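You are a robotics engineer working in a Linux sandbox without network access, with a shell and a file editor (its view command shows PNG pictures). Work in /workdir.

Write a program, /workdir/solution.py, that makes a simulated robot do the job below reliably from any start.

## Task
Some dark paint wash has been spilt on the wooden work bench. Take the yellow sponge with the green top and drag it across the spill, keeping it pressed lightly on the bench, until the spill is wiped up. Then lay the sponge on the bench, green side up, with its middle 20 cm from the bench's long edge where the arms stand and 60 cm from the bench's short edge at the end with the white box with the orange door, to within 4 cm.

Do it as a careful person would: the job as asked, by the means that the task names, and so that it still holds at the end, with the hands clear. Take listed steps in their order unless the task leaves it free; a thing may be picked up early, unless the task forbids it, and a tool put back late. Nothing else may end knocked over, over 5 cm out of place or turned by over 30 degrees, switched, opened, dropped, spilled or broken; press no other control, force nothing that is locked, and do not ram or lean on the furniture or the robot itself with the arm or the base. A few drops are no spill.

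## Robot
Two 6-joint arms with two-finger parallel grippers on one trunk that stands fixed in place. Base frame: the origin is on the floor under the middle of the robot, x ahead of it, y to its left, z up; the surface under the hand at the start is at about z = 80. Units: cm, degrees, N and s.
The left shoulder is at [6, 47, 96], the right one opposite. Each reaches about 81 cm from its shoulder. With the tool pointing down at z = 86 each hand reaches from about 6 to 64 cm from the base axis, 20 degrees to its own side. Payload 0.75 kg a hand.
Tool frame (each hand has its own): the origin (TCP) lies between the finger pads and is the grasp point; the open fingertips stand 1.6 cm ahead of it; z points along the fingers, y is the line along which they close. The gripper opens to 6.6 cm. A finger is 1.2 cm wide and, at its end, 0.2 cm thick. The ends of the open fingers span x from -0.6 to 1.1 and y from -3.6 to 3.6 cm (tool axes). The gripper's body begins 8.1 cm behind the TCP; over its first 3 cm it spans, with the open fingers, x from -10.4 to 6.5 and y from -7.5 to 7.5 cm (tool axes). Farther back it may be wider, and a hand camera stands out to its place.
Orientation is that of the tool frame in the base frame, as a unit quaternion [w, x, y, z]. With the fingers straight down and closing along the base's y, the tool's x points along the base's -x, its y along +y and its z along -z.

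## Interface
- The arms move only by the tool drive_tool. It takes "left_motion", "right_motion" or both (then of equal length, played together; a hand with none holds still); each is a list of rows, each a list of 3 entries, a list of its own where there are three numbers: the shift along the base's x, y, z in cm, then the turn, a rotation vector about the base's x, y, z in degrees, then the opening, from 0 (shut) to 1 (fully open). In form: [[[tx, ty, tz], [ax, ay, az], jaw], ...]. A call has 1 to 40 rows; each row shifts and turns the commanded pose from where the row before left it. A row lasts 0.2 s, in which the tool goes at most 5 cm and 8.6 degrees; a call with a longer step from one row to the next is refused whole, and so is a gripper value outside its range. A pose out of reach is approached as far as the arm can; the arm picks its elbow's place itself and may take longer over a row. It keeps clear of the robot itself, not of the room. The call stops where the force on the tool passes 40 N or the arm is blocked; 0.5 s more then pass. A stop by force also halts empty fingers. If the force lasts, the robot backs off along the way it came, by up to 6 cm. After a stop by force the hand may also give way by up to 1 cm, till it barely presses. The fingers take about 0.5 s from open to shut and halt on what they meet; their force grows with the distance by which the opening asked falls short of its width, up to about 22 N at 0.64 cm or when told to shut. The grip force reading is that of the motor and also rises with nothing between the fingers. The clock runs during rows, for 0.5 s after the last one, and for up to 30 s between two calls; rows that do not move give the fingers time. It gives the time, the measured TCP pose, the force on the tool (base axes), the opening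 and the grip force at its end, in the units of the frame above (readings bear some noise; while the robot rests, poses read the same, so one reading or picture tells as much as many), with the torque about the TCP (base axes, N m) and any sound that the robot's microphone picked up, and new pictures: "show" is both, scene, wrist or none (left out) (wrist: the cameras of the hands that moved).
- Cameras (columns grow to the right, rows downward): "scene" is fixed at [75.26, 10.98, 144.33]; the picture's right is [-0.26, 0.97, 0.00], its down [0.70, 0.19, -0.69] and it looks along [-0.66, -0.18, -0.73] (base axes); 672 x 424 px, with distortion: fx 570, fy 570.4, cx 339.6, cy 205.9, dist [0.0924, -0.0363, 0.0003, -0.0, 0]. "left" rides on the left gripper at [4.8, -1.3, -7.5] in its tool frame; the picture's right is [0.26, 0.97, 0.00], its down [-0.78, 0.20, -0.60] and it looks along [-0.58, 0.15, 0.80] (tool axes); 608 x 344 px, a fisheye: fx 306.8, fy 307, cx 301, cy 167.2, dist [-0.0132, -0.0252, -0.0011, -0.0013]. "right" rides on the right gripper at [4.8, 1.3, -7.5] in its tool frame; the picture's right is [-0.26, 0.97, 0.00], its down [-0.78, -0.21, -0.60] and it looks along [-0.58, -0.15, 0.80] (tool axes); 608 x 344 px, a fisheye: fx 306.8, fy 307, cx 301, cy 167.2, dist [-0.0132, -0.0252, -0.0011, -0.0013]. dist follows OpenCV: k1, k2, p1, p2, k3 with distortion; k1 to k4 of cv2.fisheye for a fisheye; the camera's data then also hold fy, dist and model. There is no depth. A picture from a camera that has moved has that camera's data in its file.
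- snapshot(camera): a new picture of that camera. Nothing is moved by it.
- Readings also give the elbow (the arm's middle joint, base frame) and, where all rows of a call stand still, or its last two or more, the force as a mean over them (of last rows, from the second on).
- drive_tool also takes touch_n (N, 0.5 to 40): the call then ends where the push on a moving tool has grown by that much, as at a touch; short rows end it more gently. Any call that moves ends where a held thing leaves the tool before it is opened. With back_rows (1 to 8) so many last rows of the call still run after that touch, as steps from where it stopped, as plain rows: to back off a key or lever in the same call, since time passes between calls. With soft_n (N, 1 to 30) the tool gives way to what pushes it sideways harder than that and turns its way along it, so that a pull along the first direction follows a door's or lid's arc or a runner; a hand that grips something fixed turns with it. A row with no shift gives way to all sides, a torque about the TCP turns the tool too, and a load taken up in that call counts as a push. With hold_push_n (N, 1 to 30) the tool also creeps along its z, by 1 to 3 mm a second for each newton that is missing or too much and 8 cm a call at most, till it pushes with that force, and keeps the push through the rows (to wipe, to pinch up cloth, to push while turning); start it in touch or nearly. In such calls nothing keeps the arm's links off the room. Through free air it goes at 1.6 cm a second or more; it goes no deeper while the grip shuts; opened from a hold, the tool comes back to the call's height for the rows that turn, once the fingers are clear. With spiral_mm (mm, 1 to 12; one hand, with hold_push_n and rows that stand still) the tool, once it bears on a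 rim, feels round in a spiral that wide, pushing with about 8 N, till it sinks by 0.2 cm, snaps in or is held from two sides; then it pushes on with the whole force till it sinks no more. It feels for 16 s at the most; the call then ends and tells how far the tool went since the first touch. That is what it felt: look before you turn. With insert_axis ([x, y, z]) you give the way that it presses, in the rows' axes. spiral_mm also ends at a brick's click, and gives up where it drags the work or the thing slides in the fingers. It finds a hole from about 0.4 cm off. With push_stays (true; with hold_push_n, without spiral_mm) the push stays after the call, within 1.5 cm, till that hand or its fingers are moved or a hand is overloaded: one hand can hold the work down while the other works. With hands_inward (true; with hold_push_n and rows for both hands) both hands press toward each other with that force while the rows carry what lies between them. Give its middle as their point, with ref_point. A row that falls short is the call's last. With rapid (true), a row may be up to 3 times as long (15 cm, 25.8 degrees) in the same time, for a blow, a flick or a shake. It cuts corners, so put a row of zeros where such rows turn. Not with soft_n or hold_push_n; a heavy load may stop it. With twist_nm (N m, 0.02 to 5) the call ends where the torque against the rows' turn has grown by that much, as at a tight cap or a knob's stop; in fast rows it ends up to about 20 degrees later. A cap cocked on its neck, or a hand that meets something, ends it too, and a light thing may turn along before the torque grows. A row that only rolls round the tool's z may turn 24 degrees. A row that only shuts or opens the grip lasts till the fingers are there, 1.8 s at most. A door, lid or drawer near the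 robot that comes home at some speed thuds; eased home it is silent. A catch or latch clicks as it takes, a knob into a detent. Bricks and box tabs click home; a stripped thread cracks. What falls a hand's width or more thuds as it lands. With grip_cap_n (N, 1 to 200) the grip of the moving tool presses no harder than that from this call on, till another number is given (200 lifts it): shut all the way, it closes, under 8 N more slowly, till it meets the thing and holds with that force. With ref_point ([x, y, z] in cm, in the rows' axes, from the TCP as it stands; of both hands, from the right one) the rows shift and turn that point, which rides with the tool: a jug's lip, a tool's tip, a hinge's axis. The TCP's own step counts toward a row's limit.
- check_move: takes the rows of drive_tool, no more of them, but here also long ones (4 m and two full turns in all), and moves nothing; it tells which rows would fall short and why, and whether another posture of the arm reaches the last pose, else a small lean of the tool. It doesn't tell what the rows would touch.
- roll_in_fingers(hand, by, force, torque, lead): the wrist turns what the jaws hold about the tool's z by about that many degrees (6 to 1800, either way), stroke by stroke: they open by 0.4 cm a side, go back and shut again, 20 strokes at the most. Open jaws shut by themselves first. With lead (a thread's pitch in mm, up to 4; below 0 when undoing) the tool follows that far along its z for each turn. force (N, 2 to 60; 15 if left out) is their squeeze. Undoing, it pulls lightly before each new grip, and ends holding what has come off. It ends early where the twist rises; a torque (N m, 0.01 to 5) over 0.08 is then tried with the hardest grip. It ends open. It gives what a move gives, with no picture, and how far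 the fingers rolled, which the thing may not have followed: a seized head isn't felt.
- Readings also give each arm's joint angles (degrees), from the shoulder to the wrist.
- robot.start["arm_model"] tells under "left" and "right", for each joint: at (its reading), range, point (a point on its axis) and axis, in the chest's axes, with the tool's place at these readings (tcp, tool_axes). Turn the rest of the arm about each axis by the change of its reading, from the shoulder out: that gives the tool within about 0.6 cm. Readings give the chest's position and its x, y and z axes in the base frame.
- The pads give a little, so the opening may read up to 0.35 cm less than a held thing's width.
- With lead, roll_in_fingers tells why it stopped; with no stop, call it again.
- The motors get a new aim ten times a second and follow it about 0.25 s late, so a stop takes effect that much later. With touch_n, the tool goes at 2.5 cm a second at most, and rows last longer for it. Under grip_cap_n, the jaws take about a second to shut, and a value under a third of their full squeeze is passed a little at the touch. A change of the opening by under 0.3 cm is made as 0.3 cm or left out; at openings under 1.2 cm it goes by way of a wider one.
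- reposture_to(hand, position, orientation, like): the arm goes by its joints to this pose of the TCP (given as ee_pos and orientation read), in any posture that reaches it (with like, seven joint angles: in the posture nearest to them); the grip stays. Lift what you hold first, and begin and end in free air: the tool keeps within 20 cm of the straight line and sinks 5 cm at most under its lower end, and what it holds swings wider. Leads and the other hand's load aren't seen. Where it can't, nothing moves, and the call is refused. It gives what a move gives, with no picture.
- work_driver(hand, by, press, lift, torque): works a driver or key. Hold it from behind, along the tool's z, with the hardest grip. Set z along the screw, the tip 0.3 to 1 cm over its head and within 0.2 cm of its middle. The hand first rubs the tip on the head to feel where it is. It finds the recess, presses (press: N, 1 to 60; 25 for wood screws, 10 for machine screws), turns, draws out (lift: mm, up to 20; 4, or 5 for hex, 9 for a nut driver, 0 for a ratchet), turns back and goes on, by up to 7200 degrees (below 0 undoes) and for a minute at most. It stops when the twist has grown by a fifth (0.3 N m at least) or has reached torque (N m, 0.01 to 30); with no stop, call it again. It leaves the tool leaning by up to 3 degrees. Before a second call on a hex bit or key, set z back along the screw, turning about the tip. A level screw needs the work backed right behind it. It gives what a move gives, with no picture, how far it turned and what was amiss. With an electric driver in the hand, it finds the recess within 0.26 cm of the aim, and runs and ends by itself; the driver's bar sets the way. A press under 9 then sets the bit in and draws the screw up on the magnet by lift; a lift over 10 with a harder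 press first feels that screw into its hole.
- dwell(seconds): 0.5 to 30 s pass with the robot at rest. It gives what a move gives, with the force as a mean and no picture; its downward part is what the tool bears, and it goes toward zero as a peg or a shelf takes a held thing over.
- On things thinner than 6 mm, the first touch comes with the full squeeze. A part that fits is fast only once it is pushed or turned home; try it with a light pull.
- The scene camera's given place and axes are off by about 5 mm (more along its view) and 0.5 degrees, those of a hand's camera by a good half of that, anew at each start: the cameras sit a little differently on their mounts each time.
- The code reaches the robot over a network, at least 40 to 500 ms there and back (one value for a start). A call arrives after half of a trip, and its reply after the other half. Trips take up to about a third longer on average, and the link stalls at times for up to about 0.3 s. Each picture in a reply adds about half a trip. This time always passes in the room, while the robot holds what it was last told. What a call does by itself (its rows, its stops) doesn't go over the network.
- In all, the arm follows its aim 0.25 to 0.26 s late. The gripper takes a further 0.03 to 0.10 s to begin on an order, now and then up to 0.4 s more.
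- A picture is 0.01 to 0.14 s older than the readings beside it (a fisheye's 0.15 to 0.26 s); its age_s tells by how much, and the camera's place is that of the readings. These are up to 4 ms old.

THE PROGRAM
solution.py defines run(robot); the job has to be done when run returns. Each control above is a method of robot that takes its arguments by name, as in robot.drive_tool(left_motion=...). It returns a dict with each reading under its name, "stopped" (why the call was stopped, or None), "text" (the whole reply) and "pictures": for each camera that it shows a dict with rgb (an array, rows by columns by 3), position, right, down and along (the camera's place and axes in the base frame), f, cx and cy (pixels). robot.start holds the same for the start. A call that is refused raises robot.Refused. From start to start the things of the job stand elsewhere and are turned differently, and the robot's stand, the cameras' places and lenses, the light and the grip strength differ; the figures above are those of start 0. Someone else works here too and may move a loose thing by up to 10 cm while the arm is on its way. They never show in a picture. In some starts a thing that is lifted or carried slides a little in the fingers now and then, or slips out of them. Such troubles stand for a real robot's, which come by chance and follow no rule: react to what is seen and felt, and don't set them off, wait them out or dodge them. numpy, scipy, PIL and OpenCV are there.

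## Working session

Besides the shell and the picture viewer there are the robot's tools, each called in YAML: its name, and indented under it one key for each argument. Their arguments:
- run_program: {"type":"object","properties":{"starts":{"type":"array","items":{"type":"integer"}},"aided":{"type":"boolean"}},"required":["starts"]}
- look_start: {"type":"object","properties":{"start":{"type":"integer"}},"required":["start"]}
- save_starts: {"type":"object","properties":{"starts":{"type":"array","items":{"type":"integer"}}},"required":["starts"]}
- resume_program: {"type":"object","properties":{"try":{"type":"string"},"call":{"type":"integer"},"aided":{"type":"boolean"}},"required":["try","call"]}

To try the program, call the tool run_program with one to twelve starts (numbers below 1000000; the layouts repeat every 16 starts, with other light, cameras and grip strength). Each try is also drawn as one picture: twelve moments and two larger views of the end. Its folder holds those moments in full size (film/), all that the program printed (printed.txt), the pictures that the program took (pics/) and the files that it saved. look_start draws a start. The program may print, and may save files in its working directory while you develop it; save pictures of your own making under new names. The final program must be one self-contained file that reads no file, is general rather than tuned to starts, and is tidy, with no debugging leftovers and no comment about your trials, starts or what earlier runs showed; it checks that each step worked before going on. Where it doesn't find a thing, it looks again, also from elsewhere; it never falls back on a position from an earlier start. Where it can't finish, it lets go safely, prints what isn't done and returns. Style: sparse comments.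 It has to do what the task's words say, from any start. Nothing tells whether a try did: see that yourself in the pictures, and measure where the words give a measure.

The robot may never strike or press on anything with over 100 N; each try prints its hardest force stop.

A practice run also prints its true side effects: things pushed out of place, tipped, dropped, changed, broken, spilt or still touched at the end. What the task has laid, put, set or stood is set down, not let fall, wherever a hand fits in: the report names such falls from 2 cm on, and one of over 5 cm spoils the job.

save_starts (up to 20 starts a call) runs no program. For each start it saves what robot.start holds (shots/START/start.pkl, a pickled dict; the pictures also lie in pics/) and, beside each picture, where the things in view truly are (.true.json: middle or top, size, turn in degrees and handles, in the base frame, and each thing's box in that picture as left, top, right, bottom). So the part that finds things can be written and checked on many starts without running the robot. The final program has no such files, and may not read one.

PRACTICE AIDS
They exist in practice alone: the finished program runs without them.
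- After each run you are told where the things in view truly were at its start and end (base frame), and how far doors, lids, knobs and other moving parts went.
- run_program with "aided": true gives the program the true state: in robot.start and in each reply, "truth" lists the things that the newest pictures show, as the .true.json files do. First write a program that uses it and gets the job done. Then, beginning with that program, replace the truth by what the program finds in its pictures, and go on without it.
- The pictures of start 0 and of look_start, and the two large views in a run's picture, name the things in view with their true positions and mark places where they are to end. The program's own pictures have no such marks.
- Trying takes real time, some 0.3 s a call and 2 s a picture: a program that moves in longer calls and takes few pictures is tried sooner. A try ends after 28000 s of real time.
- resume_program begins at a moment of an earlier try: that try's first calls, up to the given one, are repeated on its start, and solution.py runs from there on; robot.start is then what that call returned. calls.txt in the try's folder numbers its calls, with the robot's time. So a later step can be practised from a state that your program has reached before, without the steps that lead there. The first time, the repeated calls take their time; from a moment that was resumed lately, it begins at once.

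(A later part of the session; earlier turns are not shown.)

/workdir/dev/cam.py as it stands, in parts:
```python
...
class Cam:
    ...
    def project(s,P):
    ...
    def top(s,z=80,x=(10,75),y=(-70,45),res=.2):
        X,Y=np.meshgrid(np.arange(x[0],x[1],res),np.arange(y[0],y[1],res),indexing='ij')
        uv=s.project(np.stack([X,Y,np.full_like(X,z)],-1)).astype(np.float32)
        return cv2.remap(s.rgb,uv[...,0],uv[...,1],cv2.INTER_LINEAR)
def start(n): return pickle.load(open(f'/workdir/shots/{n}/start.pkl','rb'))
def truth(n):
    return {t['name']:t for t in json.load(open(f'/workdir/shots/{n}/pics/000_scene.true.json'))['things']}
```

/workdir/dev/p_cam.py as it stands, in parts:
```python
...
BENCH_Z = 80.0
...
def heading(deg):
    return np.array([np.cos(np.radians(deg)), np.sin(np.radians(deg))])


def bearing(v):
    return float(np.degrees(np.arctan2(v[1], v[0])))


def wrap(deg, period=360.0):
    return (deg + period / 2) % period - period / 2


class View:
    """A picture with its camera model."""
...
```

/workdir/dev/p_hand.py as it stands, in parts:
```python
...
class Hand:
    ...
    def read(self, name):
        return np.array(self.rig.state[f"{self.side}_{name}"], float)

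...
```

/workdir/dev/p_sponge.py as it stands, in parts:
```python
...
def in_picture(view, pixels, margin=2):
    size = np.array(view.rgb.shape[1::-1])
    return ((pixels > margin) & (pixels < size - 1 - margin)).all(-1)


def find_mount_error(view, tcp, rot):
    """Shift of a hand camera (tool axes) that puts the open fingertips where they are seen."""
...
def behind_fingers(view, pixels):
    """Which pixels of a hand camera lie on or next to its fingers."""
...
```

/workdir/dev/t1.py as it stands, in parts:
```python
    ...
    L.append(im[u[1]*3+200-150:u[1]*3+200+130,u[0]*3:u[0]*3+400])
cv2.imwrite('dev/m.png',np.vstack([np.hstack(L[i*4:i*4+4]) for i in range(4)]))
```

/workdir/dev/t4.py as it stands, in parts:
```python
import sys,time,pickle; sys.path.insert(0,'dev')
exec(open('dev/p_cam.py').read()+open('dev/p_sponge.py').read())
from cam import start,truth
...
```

View /workdir/dev/m.jpg

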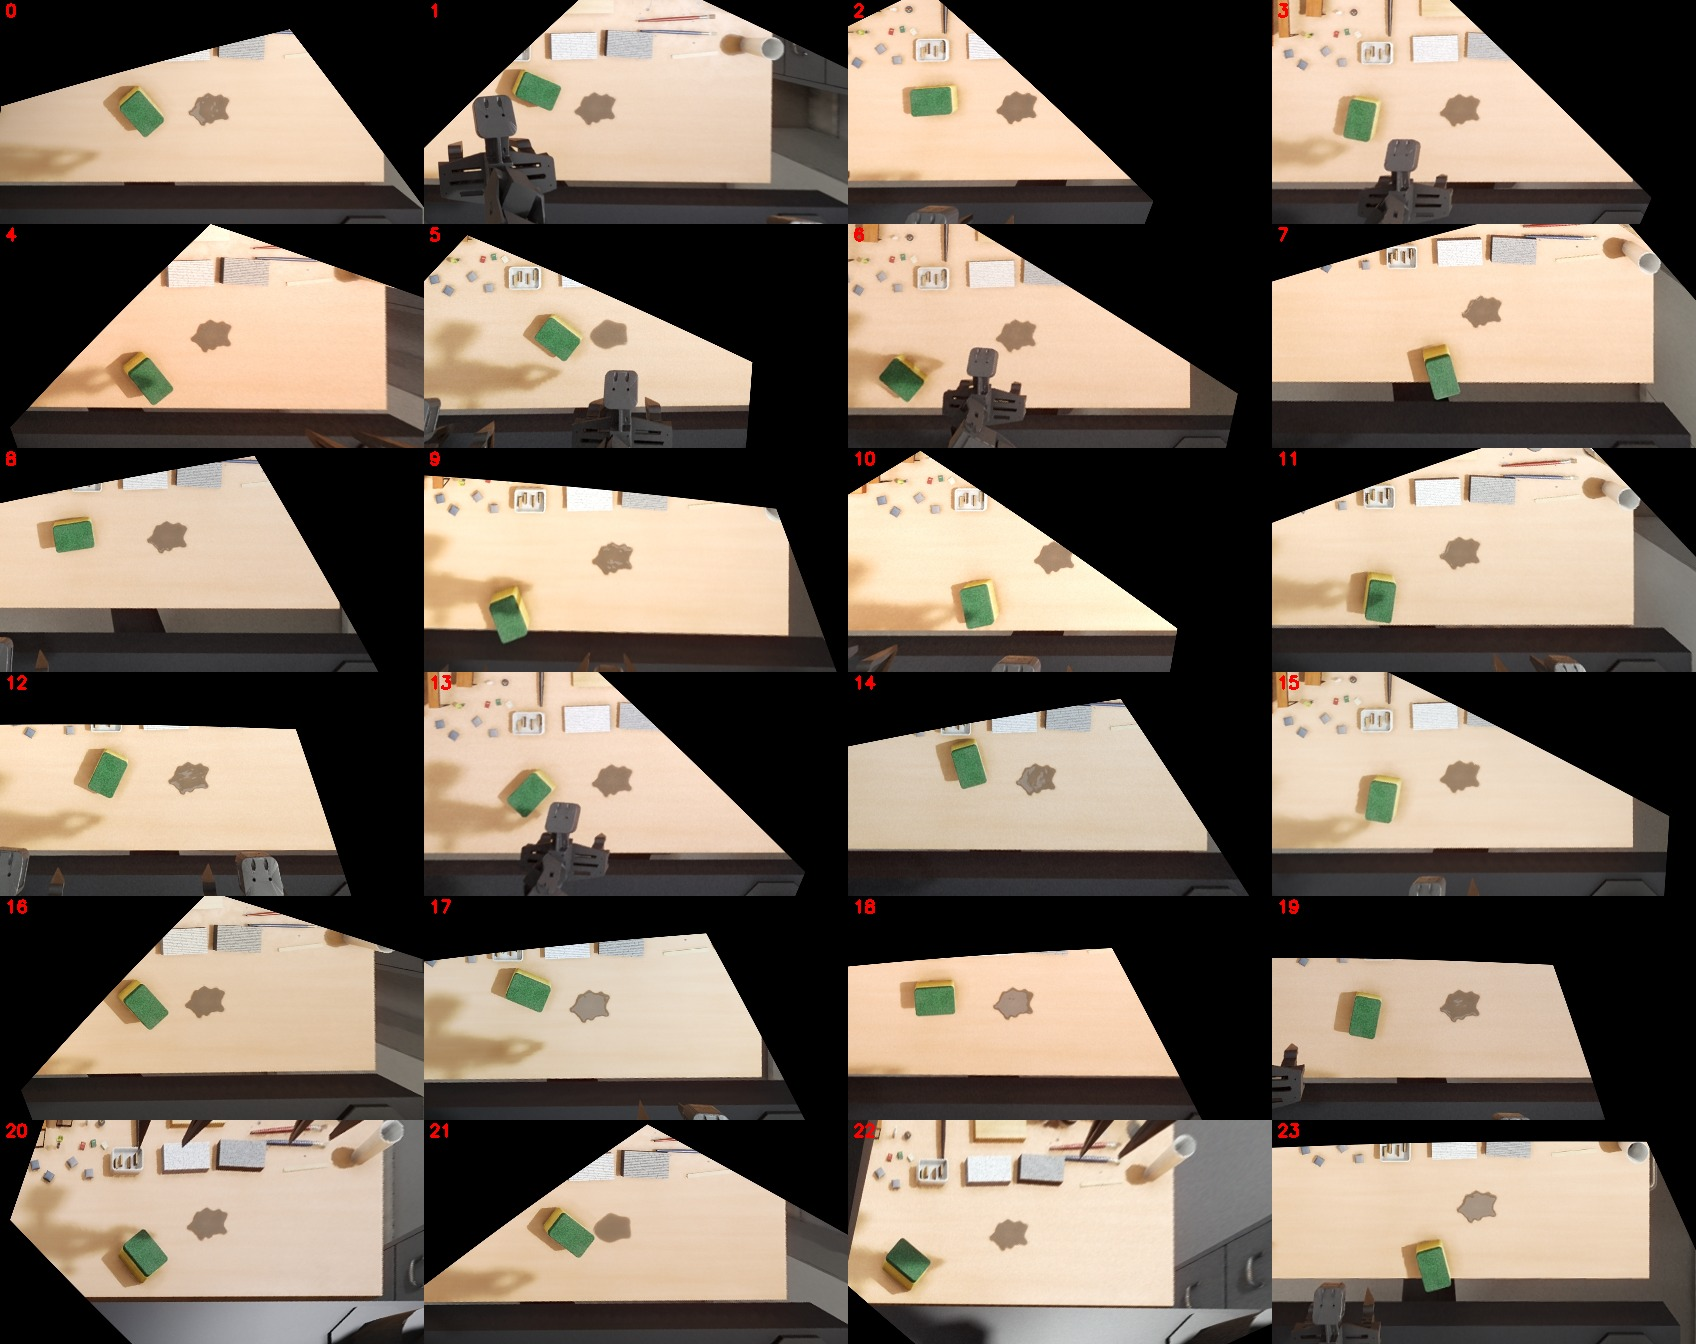

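View /workdir/dev/m2.jpg

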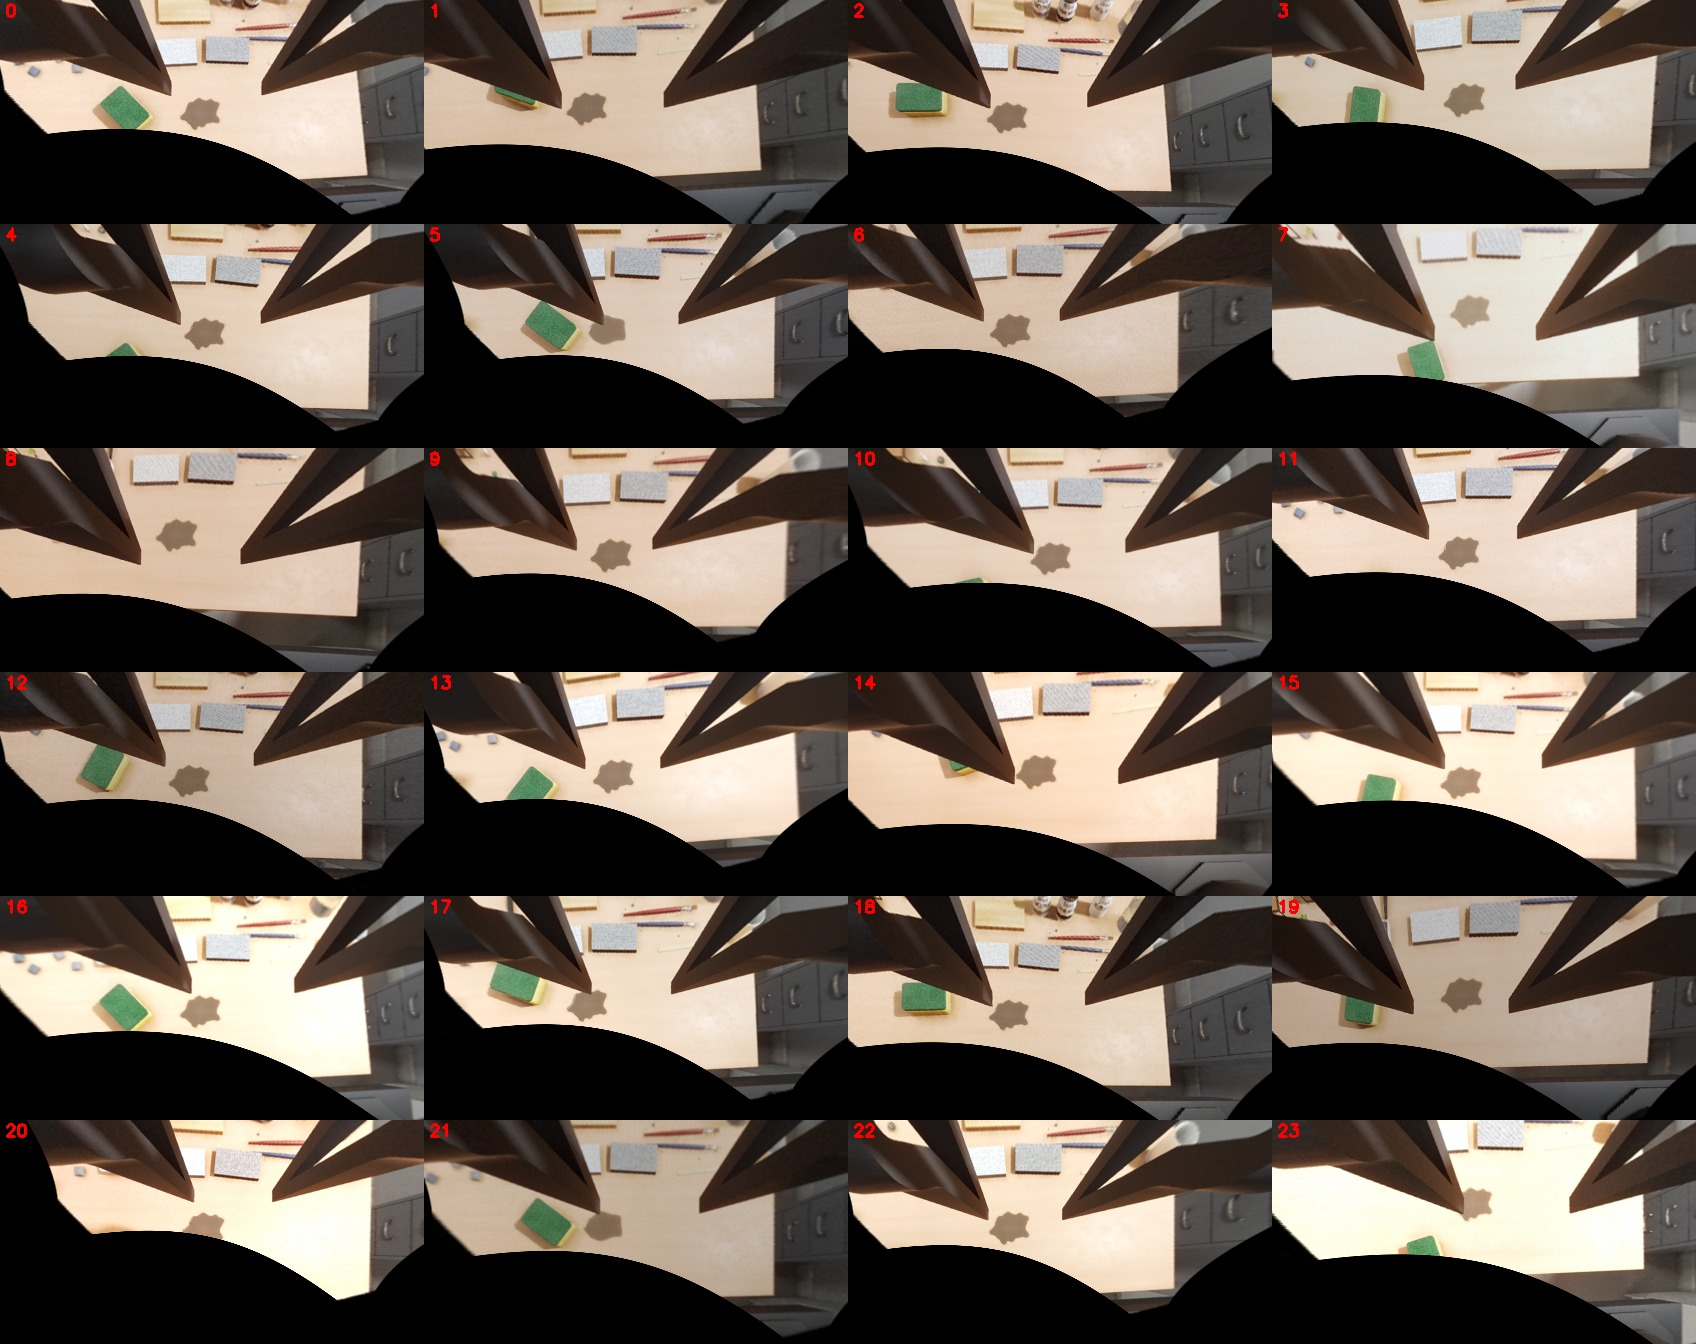

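```bash
cd /workdir; python - <<'E'
import sys; sys.path.insert(0,'dev')
from cam import *
np.set_printoptions(precision=2,suppress=True,linewidth=200)
s=start(0)
for k,v in s['arm_model']['left'].items(): print(k,np.array(v).tolist())
print([k for k in s])
t=truth(0)
for k,v in t.items(): print(k,{a:b for a,b in v.items() if a not in('name','box')})
for n in range(16):
    t=truth(n); print(n,t['bench front strip']['top'],t['sponge']['centre'],t['sponge']['yaw'])
E
cat dev/kin.py | head -40
```

```text
at [51.44, 14.94, 0.0, 70.87, 0.08, 94.81, 51.39]
range [[-175.0, 175.0], [-104.0, 70.0], [0.0, 0.0], [2.0, 178.0], [-175.0, 175.0], [-105.0, 126.0], [-175.0, 175.0]]
point [[6.0, 47.0, -4.81], [6.0, 47.0, 0.0], [6.0, 47.0, 0.0], [14.41, 36.45, 27.45], [26.84, 20.85, 28.91], [33.06, 13.05, 29.64], [32.97, 13.13, 19.17]]
axis [[0.0, 0.0, -1.0], [0.782, 0.6233, 0.0], [0.0, 0.0, 0.0], [0.782, 0.6233, 0.0], [-0.6216, 0.7799, -0.073], [0.7821, 0.6232, -0.0013], [0.0078, -0.0077, 0.9999]]
slides [False, False, False, False, False, False, False]
tcp [32.91, 13.21, 9.67]
tool_axes [[-1.0, 0.0002, 0.007], [0.0003, 1.0, 0.0077], [-0.007, 0.0077, -0.9999]]
['stopped', 'text', 'time_s', 'left_ee_pos', 'left_orientation', 'left_force', 'left_wrist_torque', 'left_finger_gap', 'left_gripper_force', 'left_joint angles', 'left_elbow', 'right_ee_pos', 'right_orientation', 'right_force', 'right_wrist_torque', 'right_finger_gap', 'right_gripper_force', 'right_joint angles', 'right_elbow', 'chest position', 'chest axes', 'pictures', 'arm_model']
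sponge {'centre': [39.5, 5.1, 81.6], 'size': [9.5, 6.5, 3.2], 'yaw': 42.0, 'tilt': 0, 'foot_top_z': [80.0, 83.2]}
bench front strip {'top': [35.0, 60.0, 80.0], 'size': [210.0, 25.0], 'yaw': -90.0}
miniature cushion {'centre': [53.8, 21.6, 80.4], 'size': [2.1, 2.1, 0.8], 'yaw': -55.0, 'tilt': 0, 'foot_top_z': [80.0, 80.8]}
miniature log {'centre': [54.1, 6.2, 80.7], 'size': [0.8, 2.6, 0.6], 'yaw': -90.0, 'tilt': 0, 'foot_top_z': [80.4, 81.0]}
white brick panel {'centre': [54.5, -6.0, 80.5], 'size': [11.0, 6.4, 1.0], 'yaw': -88.0, 'tilt': 0, 'foot_top_z': [80.0, 81.0]}
log dish {'centre': [53.5, 8.5, 80.7], 'size': [7.5, 5.5, 1.4], 'yaw': -90.0, 'tilt': 0, 'foot_top_z': [80.0, 81.4]}
grey brick panel {'centre': [55.0, -19.5, 80.5], 'size': [11.0, 6.4, 1.0], 'yaw': -93.0, 'tilt': 0, 'foot_top_z': [80.0, 81.0]}
miniature book {'centre': [58.6, 16.3, 80.2], 'size': [1.2, 1.6, 0.4], 'yaw': -80.0, 'tilt': 0, 'foot_top_z': [80.0, 80.3]}
miniature potted palm {'centre': [58.0, 25.0, 81.1], 'size': [2.1, 1.7, 2.1], 'yaw': -70.0, 'tilt': 0, 'foot_top_z': [80.0, 82.1]}
0 [35.0, 60.0, 80.0] [39.5, 5.1, 81.6] 42.0
1 [35.0, 70.0, 80.0] [44.0, 13.4, 81.6] -113.0
2 [35.0, 70.0, 80.0] [41.4, 17.6, 81.6] -86.0
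3 [35.0, 65.0, 80.0] [37.5, 16.8, 81.6] -11.0
4 [35.0, 60.0, 80.0] [29.6, 5.1, 81.6] 39.0
5 [35.0, 65.0, 80.0] [39.2, 5.1, 81.6] 52.0
6 [35.0, 70.0, 80.0] [29.3, 25.5, 81.6] -130.0
7 [40.0, 60.0, 80.0] [30.7, -1.0, 81.6] 15.0
8 [40.0, 70.0, 80.0] [45.3, 21.7, 81.6] 99.0
9 [35.0, 65.0, 80.0] [26.7, 18.0, 81.6] -158.0
10 [35.0, 60.0, 80.0] [28.7, 5.8, 81.6] 12.0
11 [35.0, 65.0, 80.0] [29.4, 13.6, 81.6] -8.0
12 [35.0, 65.0, 80.0] [41.0, 13.0, 81.6] -26.0
13 [35.0, 65.0, 80.0] [36.6, 12.4, 81.6] -44.0
14 [35.0, 65.0, 80.0] [44.0, 10.3, 81.6] -164.0
15 [35.0, 65.0, 80.0] [34.5, 11.6, 81.6] -10.0
import numpy as np,pickle,sys
from scipy.spatial.transform import Rotation as Rot
np.set_printoptions(precision=2,suppress=True,linewidth=220)
def fk(m,q):
    R=np.eye(3); t=np.zeros(3); ax=[];pt=[]
    for i in (0,1,3,4,5,6):
        a=np.array(m['axis'][i]);a/=np.linalg.norm(a); p=np.array(m['point'][i])
        ax.append(R@a); pt.append(R@p+t)
        Q=Rot.from_rotvec(a*(q[i]-m['at'][i]),degrees=True).as_matrix()
        t=t+R@(p-Q@p); R=R@Q
    x=R@m['tcp']+t
    J=np.array([np.r_[np.cross(a,x-p)*np.pi/180,a] for a,p in zip(ax,pt)]).T
    return x+[0,0,96],J
def quat(q): return Rot.from_quat(np.roll(q,-1))
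if __name__=='__main__':
    log=pickle.load(open(sys.argv[1],'rb')); k=sys.argv[2]; s=log[0][2]; m=s['arm_model'][k]
    p=np.array(s[k+'_ee_pos']); R=quat(s[k+'_orientation']); q0=np.array(s[k+'_joint angles'])
    for n,(name,kw,r) in enumerate(log[:int(sys.argv[4])]):
        if name!='drive_tool' or k+'_motion' not in kw: continue
        for row in kw[k+'_motion']: p=p+row[0]; R=Rot.from_rotvec(row[1],degrees=True)*R
        q=np.array(r[k+'_joint angles']); x,J=fk(m,q); pm=np.array(r[k+'_ee_pos']); Rm=quat(r[k+'_orientation'])
        if r['stopped']: p,R=pm,Rm
        e=np.r_[p-pm,(R*Rm.inv()).as_rotvec(degrees=True)]
        if n>=int(sys.argv[3]): print(n,'dq',np.delete(q-q0,2),'lag',np.linalg.solve(J,e),'fk',x-pm,'S' if r['stopped'] else '')
        q0=q
```

```bash
cd /workdir; cat > dev/p_bench.py <<'E'


CELL = 0.25
GRID = np.stack(np.meshgrid(np.arange(8, 66, CELL), np.arange(-85, 45, CELL), indexing="ij"), -1)


def disc(radius):
    return cv2.getStructuringElement(cv2.MORPH_ELLIPSE, (2 * round(radius / CELL) + 1,) * 2)


def grow(mask, radius):
    return cv2.dilate(mask.astype(np.uint8), disc(radius)) > 0


def shrink(mask, radius):
    return ~grow(~mask, radius)


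class Chart:
    """A picture laid out flat on the bench top."""

    def __init__(self, view):
        pixels = view.project(np.dstack([GRID, np.full(GRID.shape[:2], BENCH_Z)]))
        self.seen = in_picture(view, pixels) & ~behind_fingers(view, pixels)
        if view.hand is not None:
            self.seen &= np.linalg.norm((pixels - view.centre) / view.focal, axis=-1) < 0.92
        smooth = cv2.GaussianBlur(view.rgb.astype(np.float32), (0, 0), 0.8)
        self.rgb = cv2.remap(smooth, pixels.astype(np.float32), None, cv2.INTER_LINEAR) * self.seen[..., None]
        # Shade on the wood is darker but redder, so it hardly shows in this measure.
        self.tone = 2 * self.rgb[..., 0] - self.rgb[..., 2]
        bright = self.rgb[..., 0] >= np.percentile(self.rgb[self.seen][:, 0], 85)
        self.colour = np.median(self.rgb[bright], 0)
        wood = self.tone > 0.7 * (2 * self.colour[0] - self.colour[2])
        labels, _ = ndimage.label(grow(shrink(wood, 0.5), 0.5))
        self.wood = labels == 1 + np.bincount(labels.ravel(), minlength=2)[1:].argmax()

    def edge(self, inward):
        """Points on the bench's straight edge that has the wood toward the heading inward, and its normal."""
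        beyond = shrink(self.seen, 1.0) & ~self.wood
        rim, wood = GRID[self.wood & grow(beyond, CELL)], GRID[self.wood][::5]
        best = rim[:0]
        for normal in map(heading, inward + np.arange(-10, 10.1, 0.5)):
            offset = rim @ normal - np.percentile(wood @ normal, 0.05)
            best = max(best, rim[np.abs(offset) < 0.4], key=len)
        if len(best) * CELL < 7:
            return None
        normal = np.linalg.svd(best - best.mean(0), full_matrices=False)[2][1]
        normal *= np.sign(normal @ heading(inward))
        return (best, normal) if abs(wrap(bearing(normal) - inward)) < 12 else None
E
cat > dev/t5.py <<'E'
import sys; sys.path.insert(0,'dev')
from cam import start,truth
for f in ('p_cam','p_sponge','p_hand','p_bench'): exec(open(f'dev/{f}.py').read())
import time
np.set_printoptions(precision=2,suppress=True,linewidth=200)
def hview(s,side):
    rot=Rot.from_quat(np.roll(s[side+'_orientation'],-1)); pos=np.array(s[side+'_ee_pos'])
    v=View(s['pictures'][side],(pos,rot,s[side+'_finger_gap'])); m=find_mount_error(v,pos,rot); v.pos+=rot.apply(m); return v
if __name__=='__main__':
  for n in range(56):
    s=start(n); sx,sy=truth(n)['bench front strip']['top'][:2]
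    out=f'{n:2d}'
    for v in (View(s['pictures']['scene']),hview(s,'right')):
        t0=time.time(); c=Chart(v)
        for inward,k,tr in ((0,0,sx-14),(90,1,sy-115)):
            e=c.edge(inward)
            out+=' |'+(' '*22 if e is None else f' {e[0].mean(0)[k]-tr:5.1f} a{bearing(e[1])-inward:6.1f} n{len(e[0])*CELL:5.0f} ')
    print(out,round(time.time()-t0,2))
E
python dev/t5.py
```

```text
 0 |  -0.5 a  -0.1 n   97  |                       |                       |   3.6 a   5.7 n   19  0.04
 1 |  -0.4 a  -0.7 n   53  |  -1.8 a  -0.6 n   32  |   1.8 a   3.7 n   24  |   1.5 a   3.3 n   18  0.03
 2 |  -0.1 a   0.5 n   68  |                       |  -3.0 a  -0.3 n   11  |   4.6 a   3.9 n   22  0.03
 3 |  -0.5 a   0.0 n   82  |                       |                       |  -5.3 a  -4.1 n   14  0.04
 4 |  -1.1 a  -0.6 n   87  |  -1.6 a   0.9 n   30  |                       |   2.1 a  -1.4 n   15  0.03
 5 |  -0.9 a   0.8 n   56  |                       |                       |   2.5 a   0.0 n   14  0.04
 6 |  -1.0 a   0.0 n   70  |  -0.5 a  -1.2 n   10  |                       |   2.7 a  -0.9 n   10  0.03
 7 |   0.4 a  -0.2 n   90  |  -0.5 a  -0.1 n   28  |                       |   2.3 a  -0.2 n   12  0.03
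 8 |  -0.1 a  -0.2 n   89  |                       |  -0.8 a  -2.7 n   36  |  -4.0 a  -3.1 n   16  0.04
 9 |  -0.9 a  -1.1 n   87  |  -1.2 a  -0.6 n   19  |                       |  -0.4 a  -2.8 n    8  0.04
10 |  -0.8 a   0.0 n   83  |                       |   0.6 a   1.8 n    9  |   1.4 a   1.5 n   18  0.03
11 |   0.8 a   0.0 n   90  |  -0.5 a   0.2 n   29  |                       |  -1.0 a  -0.6 n   15  0.04
12 |   0.5 a   0.1 n   80  |                       |                       |  -1.0 a  -0.3 n   17  0.03
13 |  -0.2 a   0.0 n   72  |                       |                       |  -2.8 a   2.4 n    8  0.03
14 |   0.5 a  -0.3 n   90  |                       |   2.6 a   1.8 n   31  |  -1.8 a  -1.8 n   16  0.03
15 |   0.9 a   0.2 n   95  |  -0.2 a  -0.8 n   12  |                       |  -1.0 a   0.3 n   19  0.03
16 |   0.8 a   0.7 n   81  |   1.3 a   1.0 n   31  |   0.1 a   3.5 n   12  |   2.9 a   5.2 n   22  0.03
17 |  -0.6 a   0.4 n   90  |   0.6 a  -2.1 n    7  |                       |   1.2 a   2.1 n   17  0.04
18 |   0.2 a  -0.4 n   86  |                       |  -2.7 a   0.4 n   14  |   4.5 a   4.1 n   22  0.04
19 |  -0.5 a  -0.0 n   71  |                       |   3.1 a   1.6 n   32  |  -4.6 a  -4.4 n   14  0.03
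20 |   0.8 a   0.3 n   72  |  -0.8 a  -3.6 n   17  |                       |   2.5 a  -3.0 n   13  0.03
21 |  -0.2 a   0.4 n   91  |  -0.6 a   0.9 n   23  |   1.1 a   2.5 n    8  |   2.8 a   0.0 n   21  0.04
22 |  -1.2 a  -0.6 n   74  |   3.3 a  -3.4 n   12  |                       |   3.0 a   0.0 n   11  0.04
23 |   0.3 a   0.1 n   91  |   0.7 a  -0.7 n   29  |   1.8 a   2.9 n   25  |   2.0 a  -0.6 n   15  0.04
24 |   0.2 a  -0.5 n   90  |                       |  -0.5 a  -2.3 n   36  |  -3.8 a  -3.5 n   16  0.03
25 |   0.3 a   0.0 n   28  |   1.2 a   5.3 n    8  |                       |  -0.1 a  -1.6 n   13  0.04
26 |   1.7 a  -0.2 n   80  |                       |                       |   1.6 a   1.3 n   12  0.03
27 |  -1.0 a  -0.0 n   73  |                       |   1.9 a   2.4 n   28  |  -0.5 a  -0.1 n   17  0.04
28 |   1.4 a  -0.2 n   96  |  -1.5 a  -1.3 n   10  |                       |  -1.0 a  -0.4 n   12  0.03
29 |  -1.5 a   0.2 n   62  |   2.3 a   0.8 n   35  |                       |  -2.6 a   2.3 n   10  0.03
30 |   0.3 a   0.2 n   59  |                       |   2.3 a   1.6 n   12  |  -2.6 a  -1.1 n   20  0.04
31 |  -0.7 a   0.1 n   76  |  -0.1 a   0.4 n   40  |                       |  -0.6 a   1.2 n   17  0.04
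32 |  -0.4 a  -0.2 n   88  |                       |   0.2 a   3.1 n   26  |   3.3 a   5.8 n   17  0.04
33 |   0.1 a  -0.4 n   90  |  -0.2 a  -0.6 n   10  |                       |   1.5 a   2.2 n   18  0.03
34 |  -0.1 a   0.7 n   78  |                       |  -2.8 a   0.0 n   12  |   4.7 a   4.7 n   22  0.04
35 |  -0.2 a  -0.3 n   80  |                       |                       |  -5.8 a  -4.5 n   10  0.04
36 |   0.5 a   0.0 n   69  |   1.3 a  -0.1 n   28  |                       |   2.6 a  -1.0 n   19  0.03
37 |   0.6 a  -0.8 n   85  |                       |   1.1 a   2.7 n    8  |   2.5 a  -0.1 n   18  0.03
38 |   0.3 a  -0.0 n   74  |                       |                       |   2.7 a  -0.7 n   10  0.03
39 |   0.4 a  -0.2 n   65  |  -0.7 a  -0.2 n   35  |                       |   2.2 a   0.0 n   12  0.03
40 |   0.8 a   0.3 n   68  |                       |  -0.8 a  -2.6 n   37  |  -4.4 a  -3.3 n   18  0.03
41 |   0.4 a   0.2 n   70  |                       |                       |   0.0 a  -1.2 n   19  0.04
42 |  -1.1 a  -0.1 n   80  |                       |   0.4 a   2.5 n    8  |   1.3 a   1.3 n   20  0.03
43 |  -0.2 a  -0.2 n   77  |   0.3 a  -0.3 n   40  |                       |  -1.0 a   0.1 n   17  0.03
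44 |  -0.3 a  -0.9 n   93  |                       |                       |  -1.0 a  -0.4 n   16  0.03
45 |   0.1 a  -0.6 n   75  |                       |                       |  -2.8 a   2.8 n   14  0.03
46 |  -0.6 a  -1.0 n   82  |  -1.1 a  -0.5 n   42  |   2.4 a   2.5 n    8  |  -2.5 a  -1.8 n   18  0.04
47 |   0.7 a  -0.2 n   76  |                       |  -1.1 a  -1.3 n   17  |  -1.4 a   1.3 n   16  0.03
48 |   0.0 a   0.0 n   69  |                       |                       |   4.0 a   5.2 n   14  0.03
49 |  -1.4 a  -0.3 n   60  |   0.8 a   0.0 n   32  |                       |   1.0 a   2.2 n   17  0.03
50 |  -0.1 a   0.3 n   76  |                       |                       |   4.7 a   2.7 n   19  0.03
51 |  -0.5 a   0.2 n   64  |                       |   3.2 a   1.9 n   16  |  -4.8 a  -2.2 n   19  0.04
52 |  -1.0 a  -0.6 n   94  |                       |                       |   2.9 a  -0.9 n   20  0.03
53 |   0.1 a   0.5 n   33  |   0.2 a  -1.1 n   18  |                       |   3.1 a  -1.6 n   13  0.03
54 |  -0.5 a  -0.4 n   89  |   0.5 a  -0.0 n   42  |                       |   2.5 a  -0.6 n   10  0.04
55 |  -0.6 a   0.5 n   83  |                       |                       |   2.3 a  -0.4 n   12  0.04
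```

```bash
cd /workdir; cat > dev/t6.py <<'E'
from t5 import *
L=[]
for n in range(56):
    s=start(n); sx,sy=truth(n)['bench front strip']['top'][:2]
    for name,v in (('S',View(s['pictures']['scene'])),('R',hview(s,'right'))):
        c=Chart(v)
        w=c.wood.astype(np.float32)
        bg=cv2.GaussianBlur(c.rgb*w[...,None],(0,0),16)/(cv2.GaussianBlur(w,(0,0),16)[...,None]+1e-4)
        ratio=c.tone/(2*bg[...,0]-bg[...,2]+1)
        m=(ratio<0.85)&c.seen
        lab,k=ndimage.label(m)
        for i in range(1,k+1):
            b=ndimage.binary_fill_holes(lab==i); a=b.sum()*CELL**2
            if a<8 or a>300: continue
            ring=grow(b,1.5)&~grow(b,.5)
            cen=GRID[b].mean(0); col=np.median(c.rgb[b]/(bg[b]+1),0)
            is_spill=np.linalg.norm(cen-[sx+3.5,sy-72.5])<4
            L.append((is_spill,n,name,cen-[sx+3.5,sy-72.5],a,col,col[2]/col[0],c.wood[ring].mean(),c.seen[ring].mean(),np.median(ratio[b]),np.std(c.rgb[shrink(b,.5)][:,1])/bg[b][:,1].mean()))
for l in sorted(L,key=lambda l:(not l[0],l[2])):
    if l[0] or l[7]>0.55: print(int(l[0]),l[1],l[2],l[3].round(1),'a%.0f'%l[4],l[5],'b/r %.2f ring %.2f seen %.2f tone %.2f sd %.3f'%l[6:])
E
python dev/t6.py 2>/dev/null > dev/t6.txt; grep -c '^1.*S' dev/t6.txt; grep '^1' dev/t6.txt | awk 'NR%2==1' | cut -c1-120 | head -60; grep -c '^0' dev/t6.txt;  grep '^0' dev/t6.txt | awk 'NR%9==1'
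```

```text
55
1 0 R [-0.8  1.8] a47 [0.72 0.68 0.64] b/r 0.88 ring 1.00 seen 1.00 tone 0.78 sd 0.010
1 2 R [-2.3  1.9] a49 [0.62 0.58 0.54] b/r 0.86 ring 0.94 seen 0.94 tone 0.68 sd 0.009
1 4 R [-0.1  1. ] a51 [0.65 0.6  0.54] b/r 0.84 ring 1.00 seen 1.00 tone 0.72 sd 0.011
1 6 R [0.9 1.7] a50 [0.71 0.67 0.62] b/r 0.87 ring 1.00 seen 1.00 tone 0.77 sd 0.012
1 9 R [0.9 0.6] a49 [0.71 0.67 0.61] b/r 0.86 ring 1.00 seen 1.00 tone 0.78 sd 0.011
1 11 R [1.2 0.4] a49 [0.73 0.69 0.64] b/r 0.88 ring 1.00 seen 1.00 tone 0.79 sd 0.010
1 13 R [1.3 0.2] a51 [0.69 0.65 0.61] b/r 0.88 ring 1.00 seen 1.00 tone 0.74 sd 0.010
1 16 R [-1.9  2.5] a24 [0.76 0.69 0.64] b/r 0.85 ring 1.00 seen 1.00 tone 0.84 sd 0.006
1 18 R [-2.3  2. ] a48 [0.67 0.62 0.57] b/r 0.85 ring 0.94 seen 0.94 tone 0.73 sd 0.010
1 21 R [0.4 2.1] a39 [0.75 0.71 0.66] b/r 0.88 ring 0.89 seen 0.89 tone 0.80 sd 0.008
1 24 R [ 1.1 -1.9] a45 [0.74 0.7  0.66] b/r 0.89 ring 1.00 seen 1.00 tone 0.80 sd 0.008
1 26 R [1.2 0.5] a30 [0.75 0.68 0.63] b/r 0.84 ring 0.65 seen 0.65 tone 0.82 sd 0.006
1 29 R [1.1 0.3] a52 [0.64 0.6  0.56] b/r 0.86 ring 1.00 seen 1.00 tone 0.70 sd 0.009
1 31 R [ 0.1 -0.2] a49 [0.71 0.66 0.62] b/r 0.87 ring 1.00 seen 1.00 tone 0.76 sd 0.010
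1 33 R [0.3 1.3] a48 [0.72 0.67 0.62] b/r 0.86 ring 0.87 seen 0.87 tone 0.78 sd 0.011
1 35 R [ 2.5 -0.5] a51 [0.69 0.64 0.61] b/r 0.88 ring 1.00 seen 1.00 tone 0.75 sd 0.011
1 37 R [0.  1.8] a29 [0.76 0.72 0.69] b/r 0.91 ring 0.72 seen 0.72 tone 0.81 sd 0.007
1 39 R [0.7 1.2] a47 [0.64 0.59 0.54] b/r 0.84 ring 0.81 seen 0.81 tone 0.70 sd 0.009
1 41 R [0.9 0.6] a49 [0.69 0.64 0.59] b/r 0.85 ring 1.00 seen 1.00 tone 0.76 sd 0.010
1 44 R [ 0.  -0.4] a47 [0.72 0.67 0.63] b/r 0.87 ring 1.00 seen 1.00 tone 0.77 sd 0.010
1 46 R [1.2 1.9] a12 [0.76 0.67 0.63] b/r 0.83 ring 0.98 seen 0.98 tone 0.84 sd 0.006
1 47 R [-0.2 -0.5] a46 [0.72 0.67 0.62] b/r 0.86 ring 1.00 seen 1.00 tone 0.80 sd 0.010
1 49 R [0.2 1. ] a51 [0.67 0.62 0.57] b/r 0.85 ring 0.91 seen 0.91 tone 0.72 sd 0.012
1 51 R [ 2.5 -0.9] a49 [0.72 0.68 0.63] b/r 0.87 ring 0.98 seen 0.98 tone 0.78 sd 0.011
1 53 R [0.5 1.8] a39 [0.76 0.71 0.67] b/r 0.89 ring 0.95 seen 0.95 tone 0.81 sd 0.010
1 0 S [ 0.1 -0.1] a53 [0.66 0.62 0.58] b/r 0.87 ring 1.00 seen 1.00 tone 0.71 sd 0.039
1 2 S [ 0.5 -0.1] a53 [0.62 0.58 0.53] b/r 0.86 ring 1.00 seen 1.00 tone 0.67 sd 0.009
1 4 S [-0.6 -0.7] a48 [0.73 0.67 0.62] b/r 0.86 ring 1.00 seen 1.00 tone 0.78 sd 0.013
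1 6 S [-0.5  0.1] a50 [0.68 0.62 0.57] b/r 0.85 ring 1.00 seen 1.00 tone 0.73 sd 0.009
1 8 S [0.2 0.3] a51 [0.64 0.59 0.55] b/r 0.87 ring 1.00 seen 1.00 tone 0.69 sd 0.010
1 10 S [-1.   1.7] a18 [0.76 0.68 0.64] b/r 0.84 ring 1.00 seen 1.00 tone 0.84 sd 0.007
1 12 S [ 0.9 -0.1] a52 [0.65 0.61 0.56] b/r 0.86 ring 1.00 seen 1.00 tone 0.70 sd 0.037
1 14 S [0.6 0.1] a49 [0.69 0.64 0.6 ] b/r 0.88 ring 1.00 seen 1.00 tone 0.73 sd 0.049
1 16 S [0.9 0.8] a50 [0.66 0.62 0.57] b/r 0.86 ring 1.00 seen 1.00 tone 0.72 sd 0.010
1 18 S [0.6 0.8] a52 [0.7  0.7  0.72] b/r 1.03 ring 1.00 seen 1.00 tone 0.70 sd 0.031
1 20 S [1.5 0.3] a52 [0.67 0.63 0.59] b/r 0.89 ring 1.00 seen 1.00 tone 0.72 sd 0.009
1 22 S [-1.2  2. ] a43 [0.73 0.68 0.65] b/r 0.89 ring 1.00 seen 1.00 tone 0.78 sd 0.009
1 24 S [ 0.4 -0.3] a51 [0.66 0.61 0.57] b/r 0.88 ring 1.00 seen 1.00 tone 0.71 sd 0.039
1 26 S [0.8 0.8] a39 [0.7  0.68 0.67] b/r 0.96 ring 0.67 seen 0.67 tone 0.70 sd 0.045
1 28 S [ 1.4 -1.5] a47 [0.68 0.63 0.58] b/r 0.86 ring 1.00 seen 1.00 tone 0.74 sd 0.008
1 30 S [0.8 0.6] a48 [0.7  0.66 0.6 ] b/r 0.86 ring 0.94 seen 0.94 tone 0.77 sd 0.012
1 32 S [0.  0.7] a53 [0.64 0.59 0.54] b/r 0.85 ring 1.00 seen 1.00 tone 0.69 sd 0.019
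1 34 S [0.5 0.1] a50 [0.77 0.76 0.77] b/r 1.01 ring 1.00 seen 1.00 tone 0.77 sd 0.024
1 36 S [0.8 1.1] a48 [0.71 0.67 0.63] b/r 0.89 ring 1.00 seen 1.00 tone 0.76 sd 0.010
1 38 S [0.5 0.8] a51 [0.62 0.57 0.51] b/r 0.83 ring 1.00 seen 1.00 tone 0.68 sd 0.008
1 40 S [1.2 0.4] a52 [0.63 0.59 0.55] b/r 0.86 ring 0.99 seen 0.99 tone 0.69 sd 0.010
1 42 S [-0.7 -0.3] a52 [0.66 0.62 0.58] b/r 0.87 ring 0.81 seen 0.82 tone 0.72 sd 0.043
1 44 S [ 0.2 -0.5] a53 [0.7  0.7  0.72] b/r 1.02 ring 1.00 seen 1.00 tone 0.70 sd 0.029
1 46 S [-0.2  0. ] a51 [0.65 0.61 0.56] b/r 0.86 ring 1.00 seen 1.00 tone 0.71 sd 0.010
1 48 S [0.2 0.3] a49 [0.63 0.59 0.55] b/r 0.87 ring 0.78 seen 0.78 tone 0.69 sd 0.008
1 50 S [0.2 0.3] a47 [0.72 0.67 0.62] b/r 0.87 ring 1.00 seen 1.00 tone 0.78 sd 0.009
1 52 S [-0.3 -0.3] a54 [0.65 0.6  0.55] b/r 0.85 ring 1.00 seen 1.00 tone 0.70 sd 0.010
1 55 S [-0.3  0.6] a52 [0.6  0.56 0.53] b/r 0.90 ring 0.75 seen 0.75 tone 0.63 sd 0.026
269
0 0 R [15.4 -5.9] a87 [0.85 0.94 1.06] b/r 1.25 ring 0.92 seen 0.92 tone 0.70 sd 0.127
0 5 R [17.9 -7.8] a110 [0.84 0.94 1.06] b/r 1.27 ring 0.93 seen 0.93 tone 0.69 sd 0.198
0 11 R [18.9 -7.9] a104 [0.86 0.95 1.06] b/r 1.23 ring 0.92 seen 0.92 tone 0.72 sd 0.144
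0 16 R [ 17.6 -15.9] a13 [0.67 0.66 0.73] b/r 1.09 ring 1.00 seen 1.00 tone 0.61 sd 0.042
0 19 R [22.4 -9.7] a122 [0.85 0.94 1.04] b/r 1.22 ring 0.93 seen 0.93 tone 0.72 sd 0.183
0 24 R [ 18.1 -12.9] a106 [0.86 0.93 1.03] b/r 1.19 ring 1.00 seen 1.00 tone 0.74 sd 0.199
0 29 R [19.6 -7.4] a112 [0.85 0.95 1.07] b/r 1.26 ring 0.92 seen 0.92 tone 0.70 sd 0.183
0 32 R [26.3 -7.4] a16 [0.57 0.45 0.38] b/r 0.67 ring 1.00 seen 1.00 tone 0.68 sd 0.114
0 37 R [ 0.6 16.2] a64 [0.44 0.78 0.69] b/r 1.58 ring 0.63 seen 0.63 tone 0.29 sd 0.033
0 43 R [ 21.8 -17.2] a12 [0.7  0.63 0.8 ] b/r 1.13 ring 0.84 seen 0.84 tone 0.59 sd 0.058
0 47 R [16.3  9.1] a9 [1.   1.08 1.17] b/r 1.17 ring 0.92 seen 1.00 tone 0.84 sd 0.008
0 51 R [ 21.5 -10.4] a117 [0.87 0.94 1.03] b/r 1.18 ring 0.94 seen 0.94 tone 0.76 sd 0.154
0 55 R [ 21.8 -16.7] a14 [0.73 0.72 0.76] b/r 1.04 ring 1.00 seen 1.00 tone 0.70 sd 0.058
0 3 S [-2.8 25.5] a72 [0.41 0.7  0.57] b/r 1.41 ring 1.00 seen 1.00 tone 0.32 sd 0.023
0 5 S [13.7 22.2] a37 [0.9  0.94 1.01] b/r 1.12 ring 0.90 seen 0.91 tone 0.81 sd 0.159
0 8 S [ 0.2 24. ] a70 [0.37 0.68 0.54] b/r 1.49 ring 1.00 seen 1.00 tone 0.26 sd 0.029
0 13 S [-3.4 21.2] a75 [0.4  0.73 0.63] b/r 1.57 ring 1.00 seen 1.00 tone 0.28 sd 0.075
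0 15 S [-5.1 20.2] a73 [0.44 0.73 0.62] b/r 1.40 ring 1.00 seen 1.00 tone 0.34 sd 0.022
0 17 S [14.2 -7.1] a44 [0.81 0.9  0.99] b/r 1.22 ring 0.59 seen 0.59 tone 0.68 sd 0.069
0 20 S [ 18.1 -36. ] a9 [0.68 0.58 0.5 ] b/r 0.74 ring 1.00 seen 1.00 tone 0.78 sd 0.057
0 22 S [17.3 20.1] a45 [0.74 0.74 0.77] b/r 1.04 ring 0.98 seen 1.00 tone 0.73 sd 0.257
0 25 S [22.4 18.1] a12 [0.51 0.41 0.33] b/r 0.63 ring 0.77 seen 0.78 tone 0.58 sd 0.085
0 28 S [23.3 45.5] a9 [0.52 0.3  0.18] b/r 0.34 ring 1.00 seen 1.00 tone 0.66 sd 0.026
0 30 S [21.8 46.4] a12 [0.71 0.61 0.54] b/r 0.76 ring 1.00 seen 1.00 tone 0.77 sd 0.164
0 34 S [ 1.  20.6] a74 [0.4  0.7  0.56] b/r 1.41 ring 1.00 seen 1.00 tone 0.30 sd 0.029
0 38 S [15.6 -4.7] a50 [0.83 0.92 1.05] b/r 1.26 ring 0.63 seen 0.63 tone 0.70 sd 0.028
0 43 S [20.1 21.5] a76 [0.56 0.5  0.43] b/r 0.78 ring 0.77 seen 1.00 tone 0.60 sd 0.357
0 46 S [ 25.7 -33.2] a12 [0.68 0.66 0.65] b/r 0.95 ring 1.00 seen 1.00 tone 0.70 sd 0.022
0 52 S [-11.9  16.8] a78 [0.38 0.71 0.6 ] b/r 1.58 ring 0.92 seen 1.00 tone 0.28 sd 0.036
0 53 S [ 26.3 -32.6] a10 [0.6  0.59 0.58] b/r 0.97 ring 1.00 seen 1.00 tone 0.59 sd 0.037
```

```bash
cd /workdir; cat > dev/t7.py <<'E'
from t5 import *
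img=np.full((700,1400,3),255,np.uint8)
for n in range(56):
    s=start(n); t=truth(n); sx,sy=t['bench front strip']['top'][:2]
    for j,v in enumerate((View(s['pictures']['scene']),hview(s,'right'),hview(s,'left'))):
        c=Chart(v)
        w=(c.wood&(c.rgb[...,2]>0.85*c.colour[2])).astype(np.float32)
        bg=cv2.GaussianBlur(c.rgb*w[...,None],(0,0),24)/(cv2.GaussianBlur(w,(0,0),24)[...,None]+1e-4)
        q=c.rgb/(bg+1)
        d=np.linalg.norm(GRID-[sx+3.5,sy-72.5],axis=-1)
        strip=(GRID[...,0]>sx-10)&(GRID[...,0]<sx+11)&(GRID[...,1]>sy-105)&shrink(c.seen,1)
        ds=np.linalg.norm(GRID-t['sponge']['centre'][:2],axis=-1)
        for m,col in ((strip&(d>9)&(ds>10),(255,0,0)),(strip&(d<2)&(j<2),(0,0,255))):
            p=q[m][::3]
            x=np.clip(p[:,0]*600,0,699).astype(int)+700*(j>0); y=np.clip(700-p[:,2]*600,0,699).astype(int)
            img[y,x]=col
for o in (0,700):
    for a in np.arange(0,1.2,.1):
        cv2.line(img,(o+int(a*600),0),(o+int(a*600),700),(200,200,200),1); cv2.line(img,(o,700-int(a*600)),(o+700,700-int(a*600)),(200,200,200),1)
        cv2.putText(img,'%.1f'%a,(o+int(a*600),695),0,.4,(0,0,0)); cv2.putText(img,'%.1f'%a,(o,700-int(a*600)),0,.4,(0,0,0))
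cv2.imwrite('dev/m.png',img)
E
python dev/t7.py
```

```text
(no output)
```

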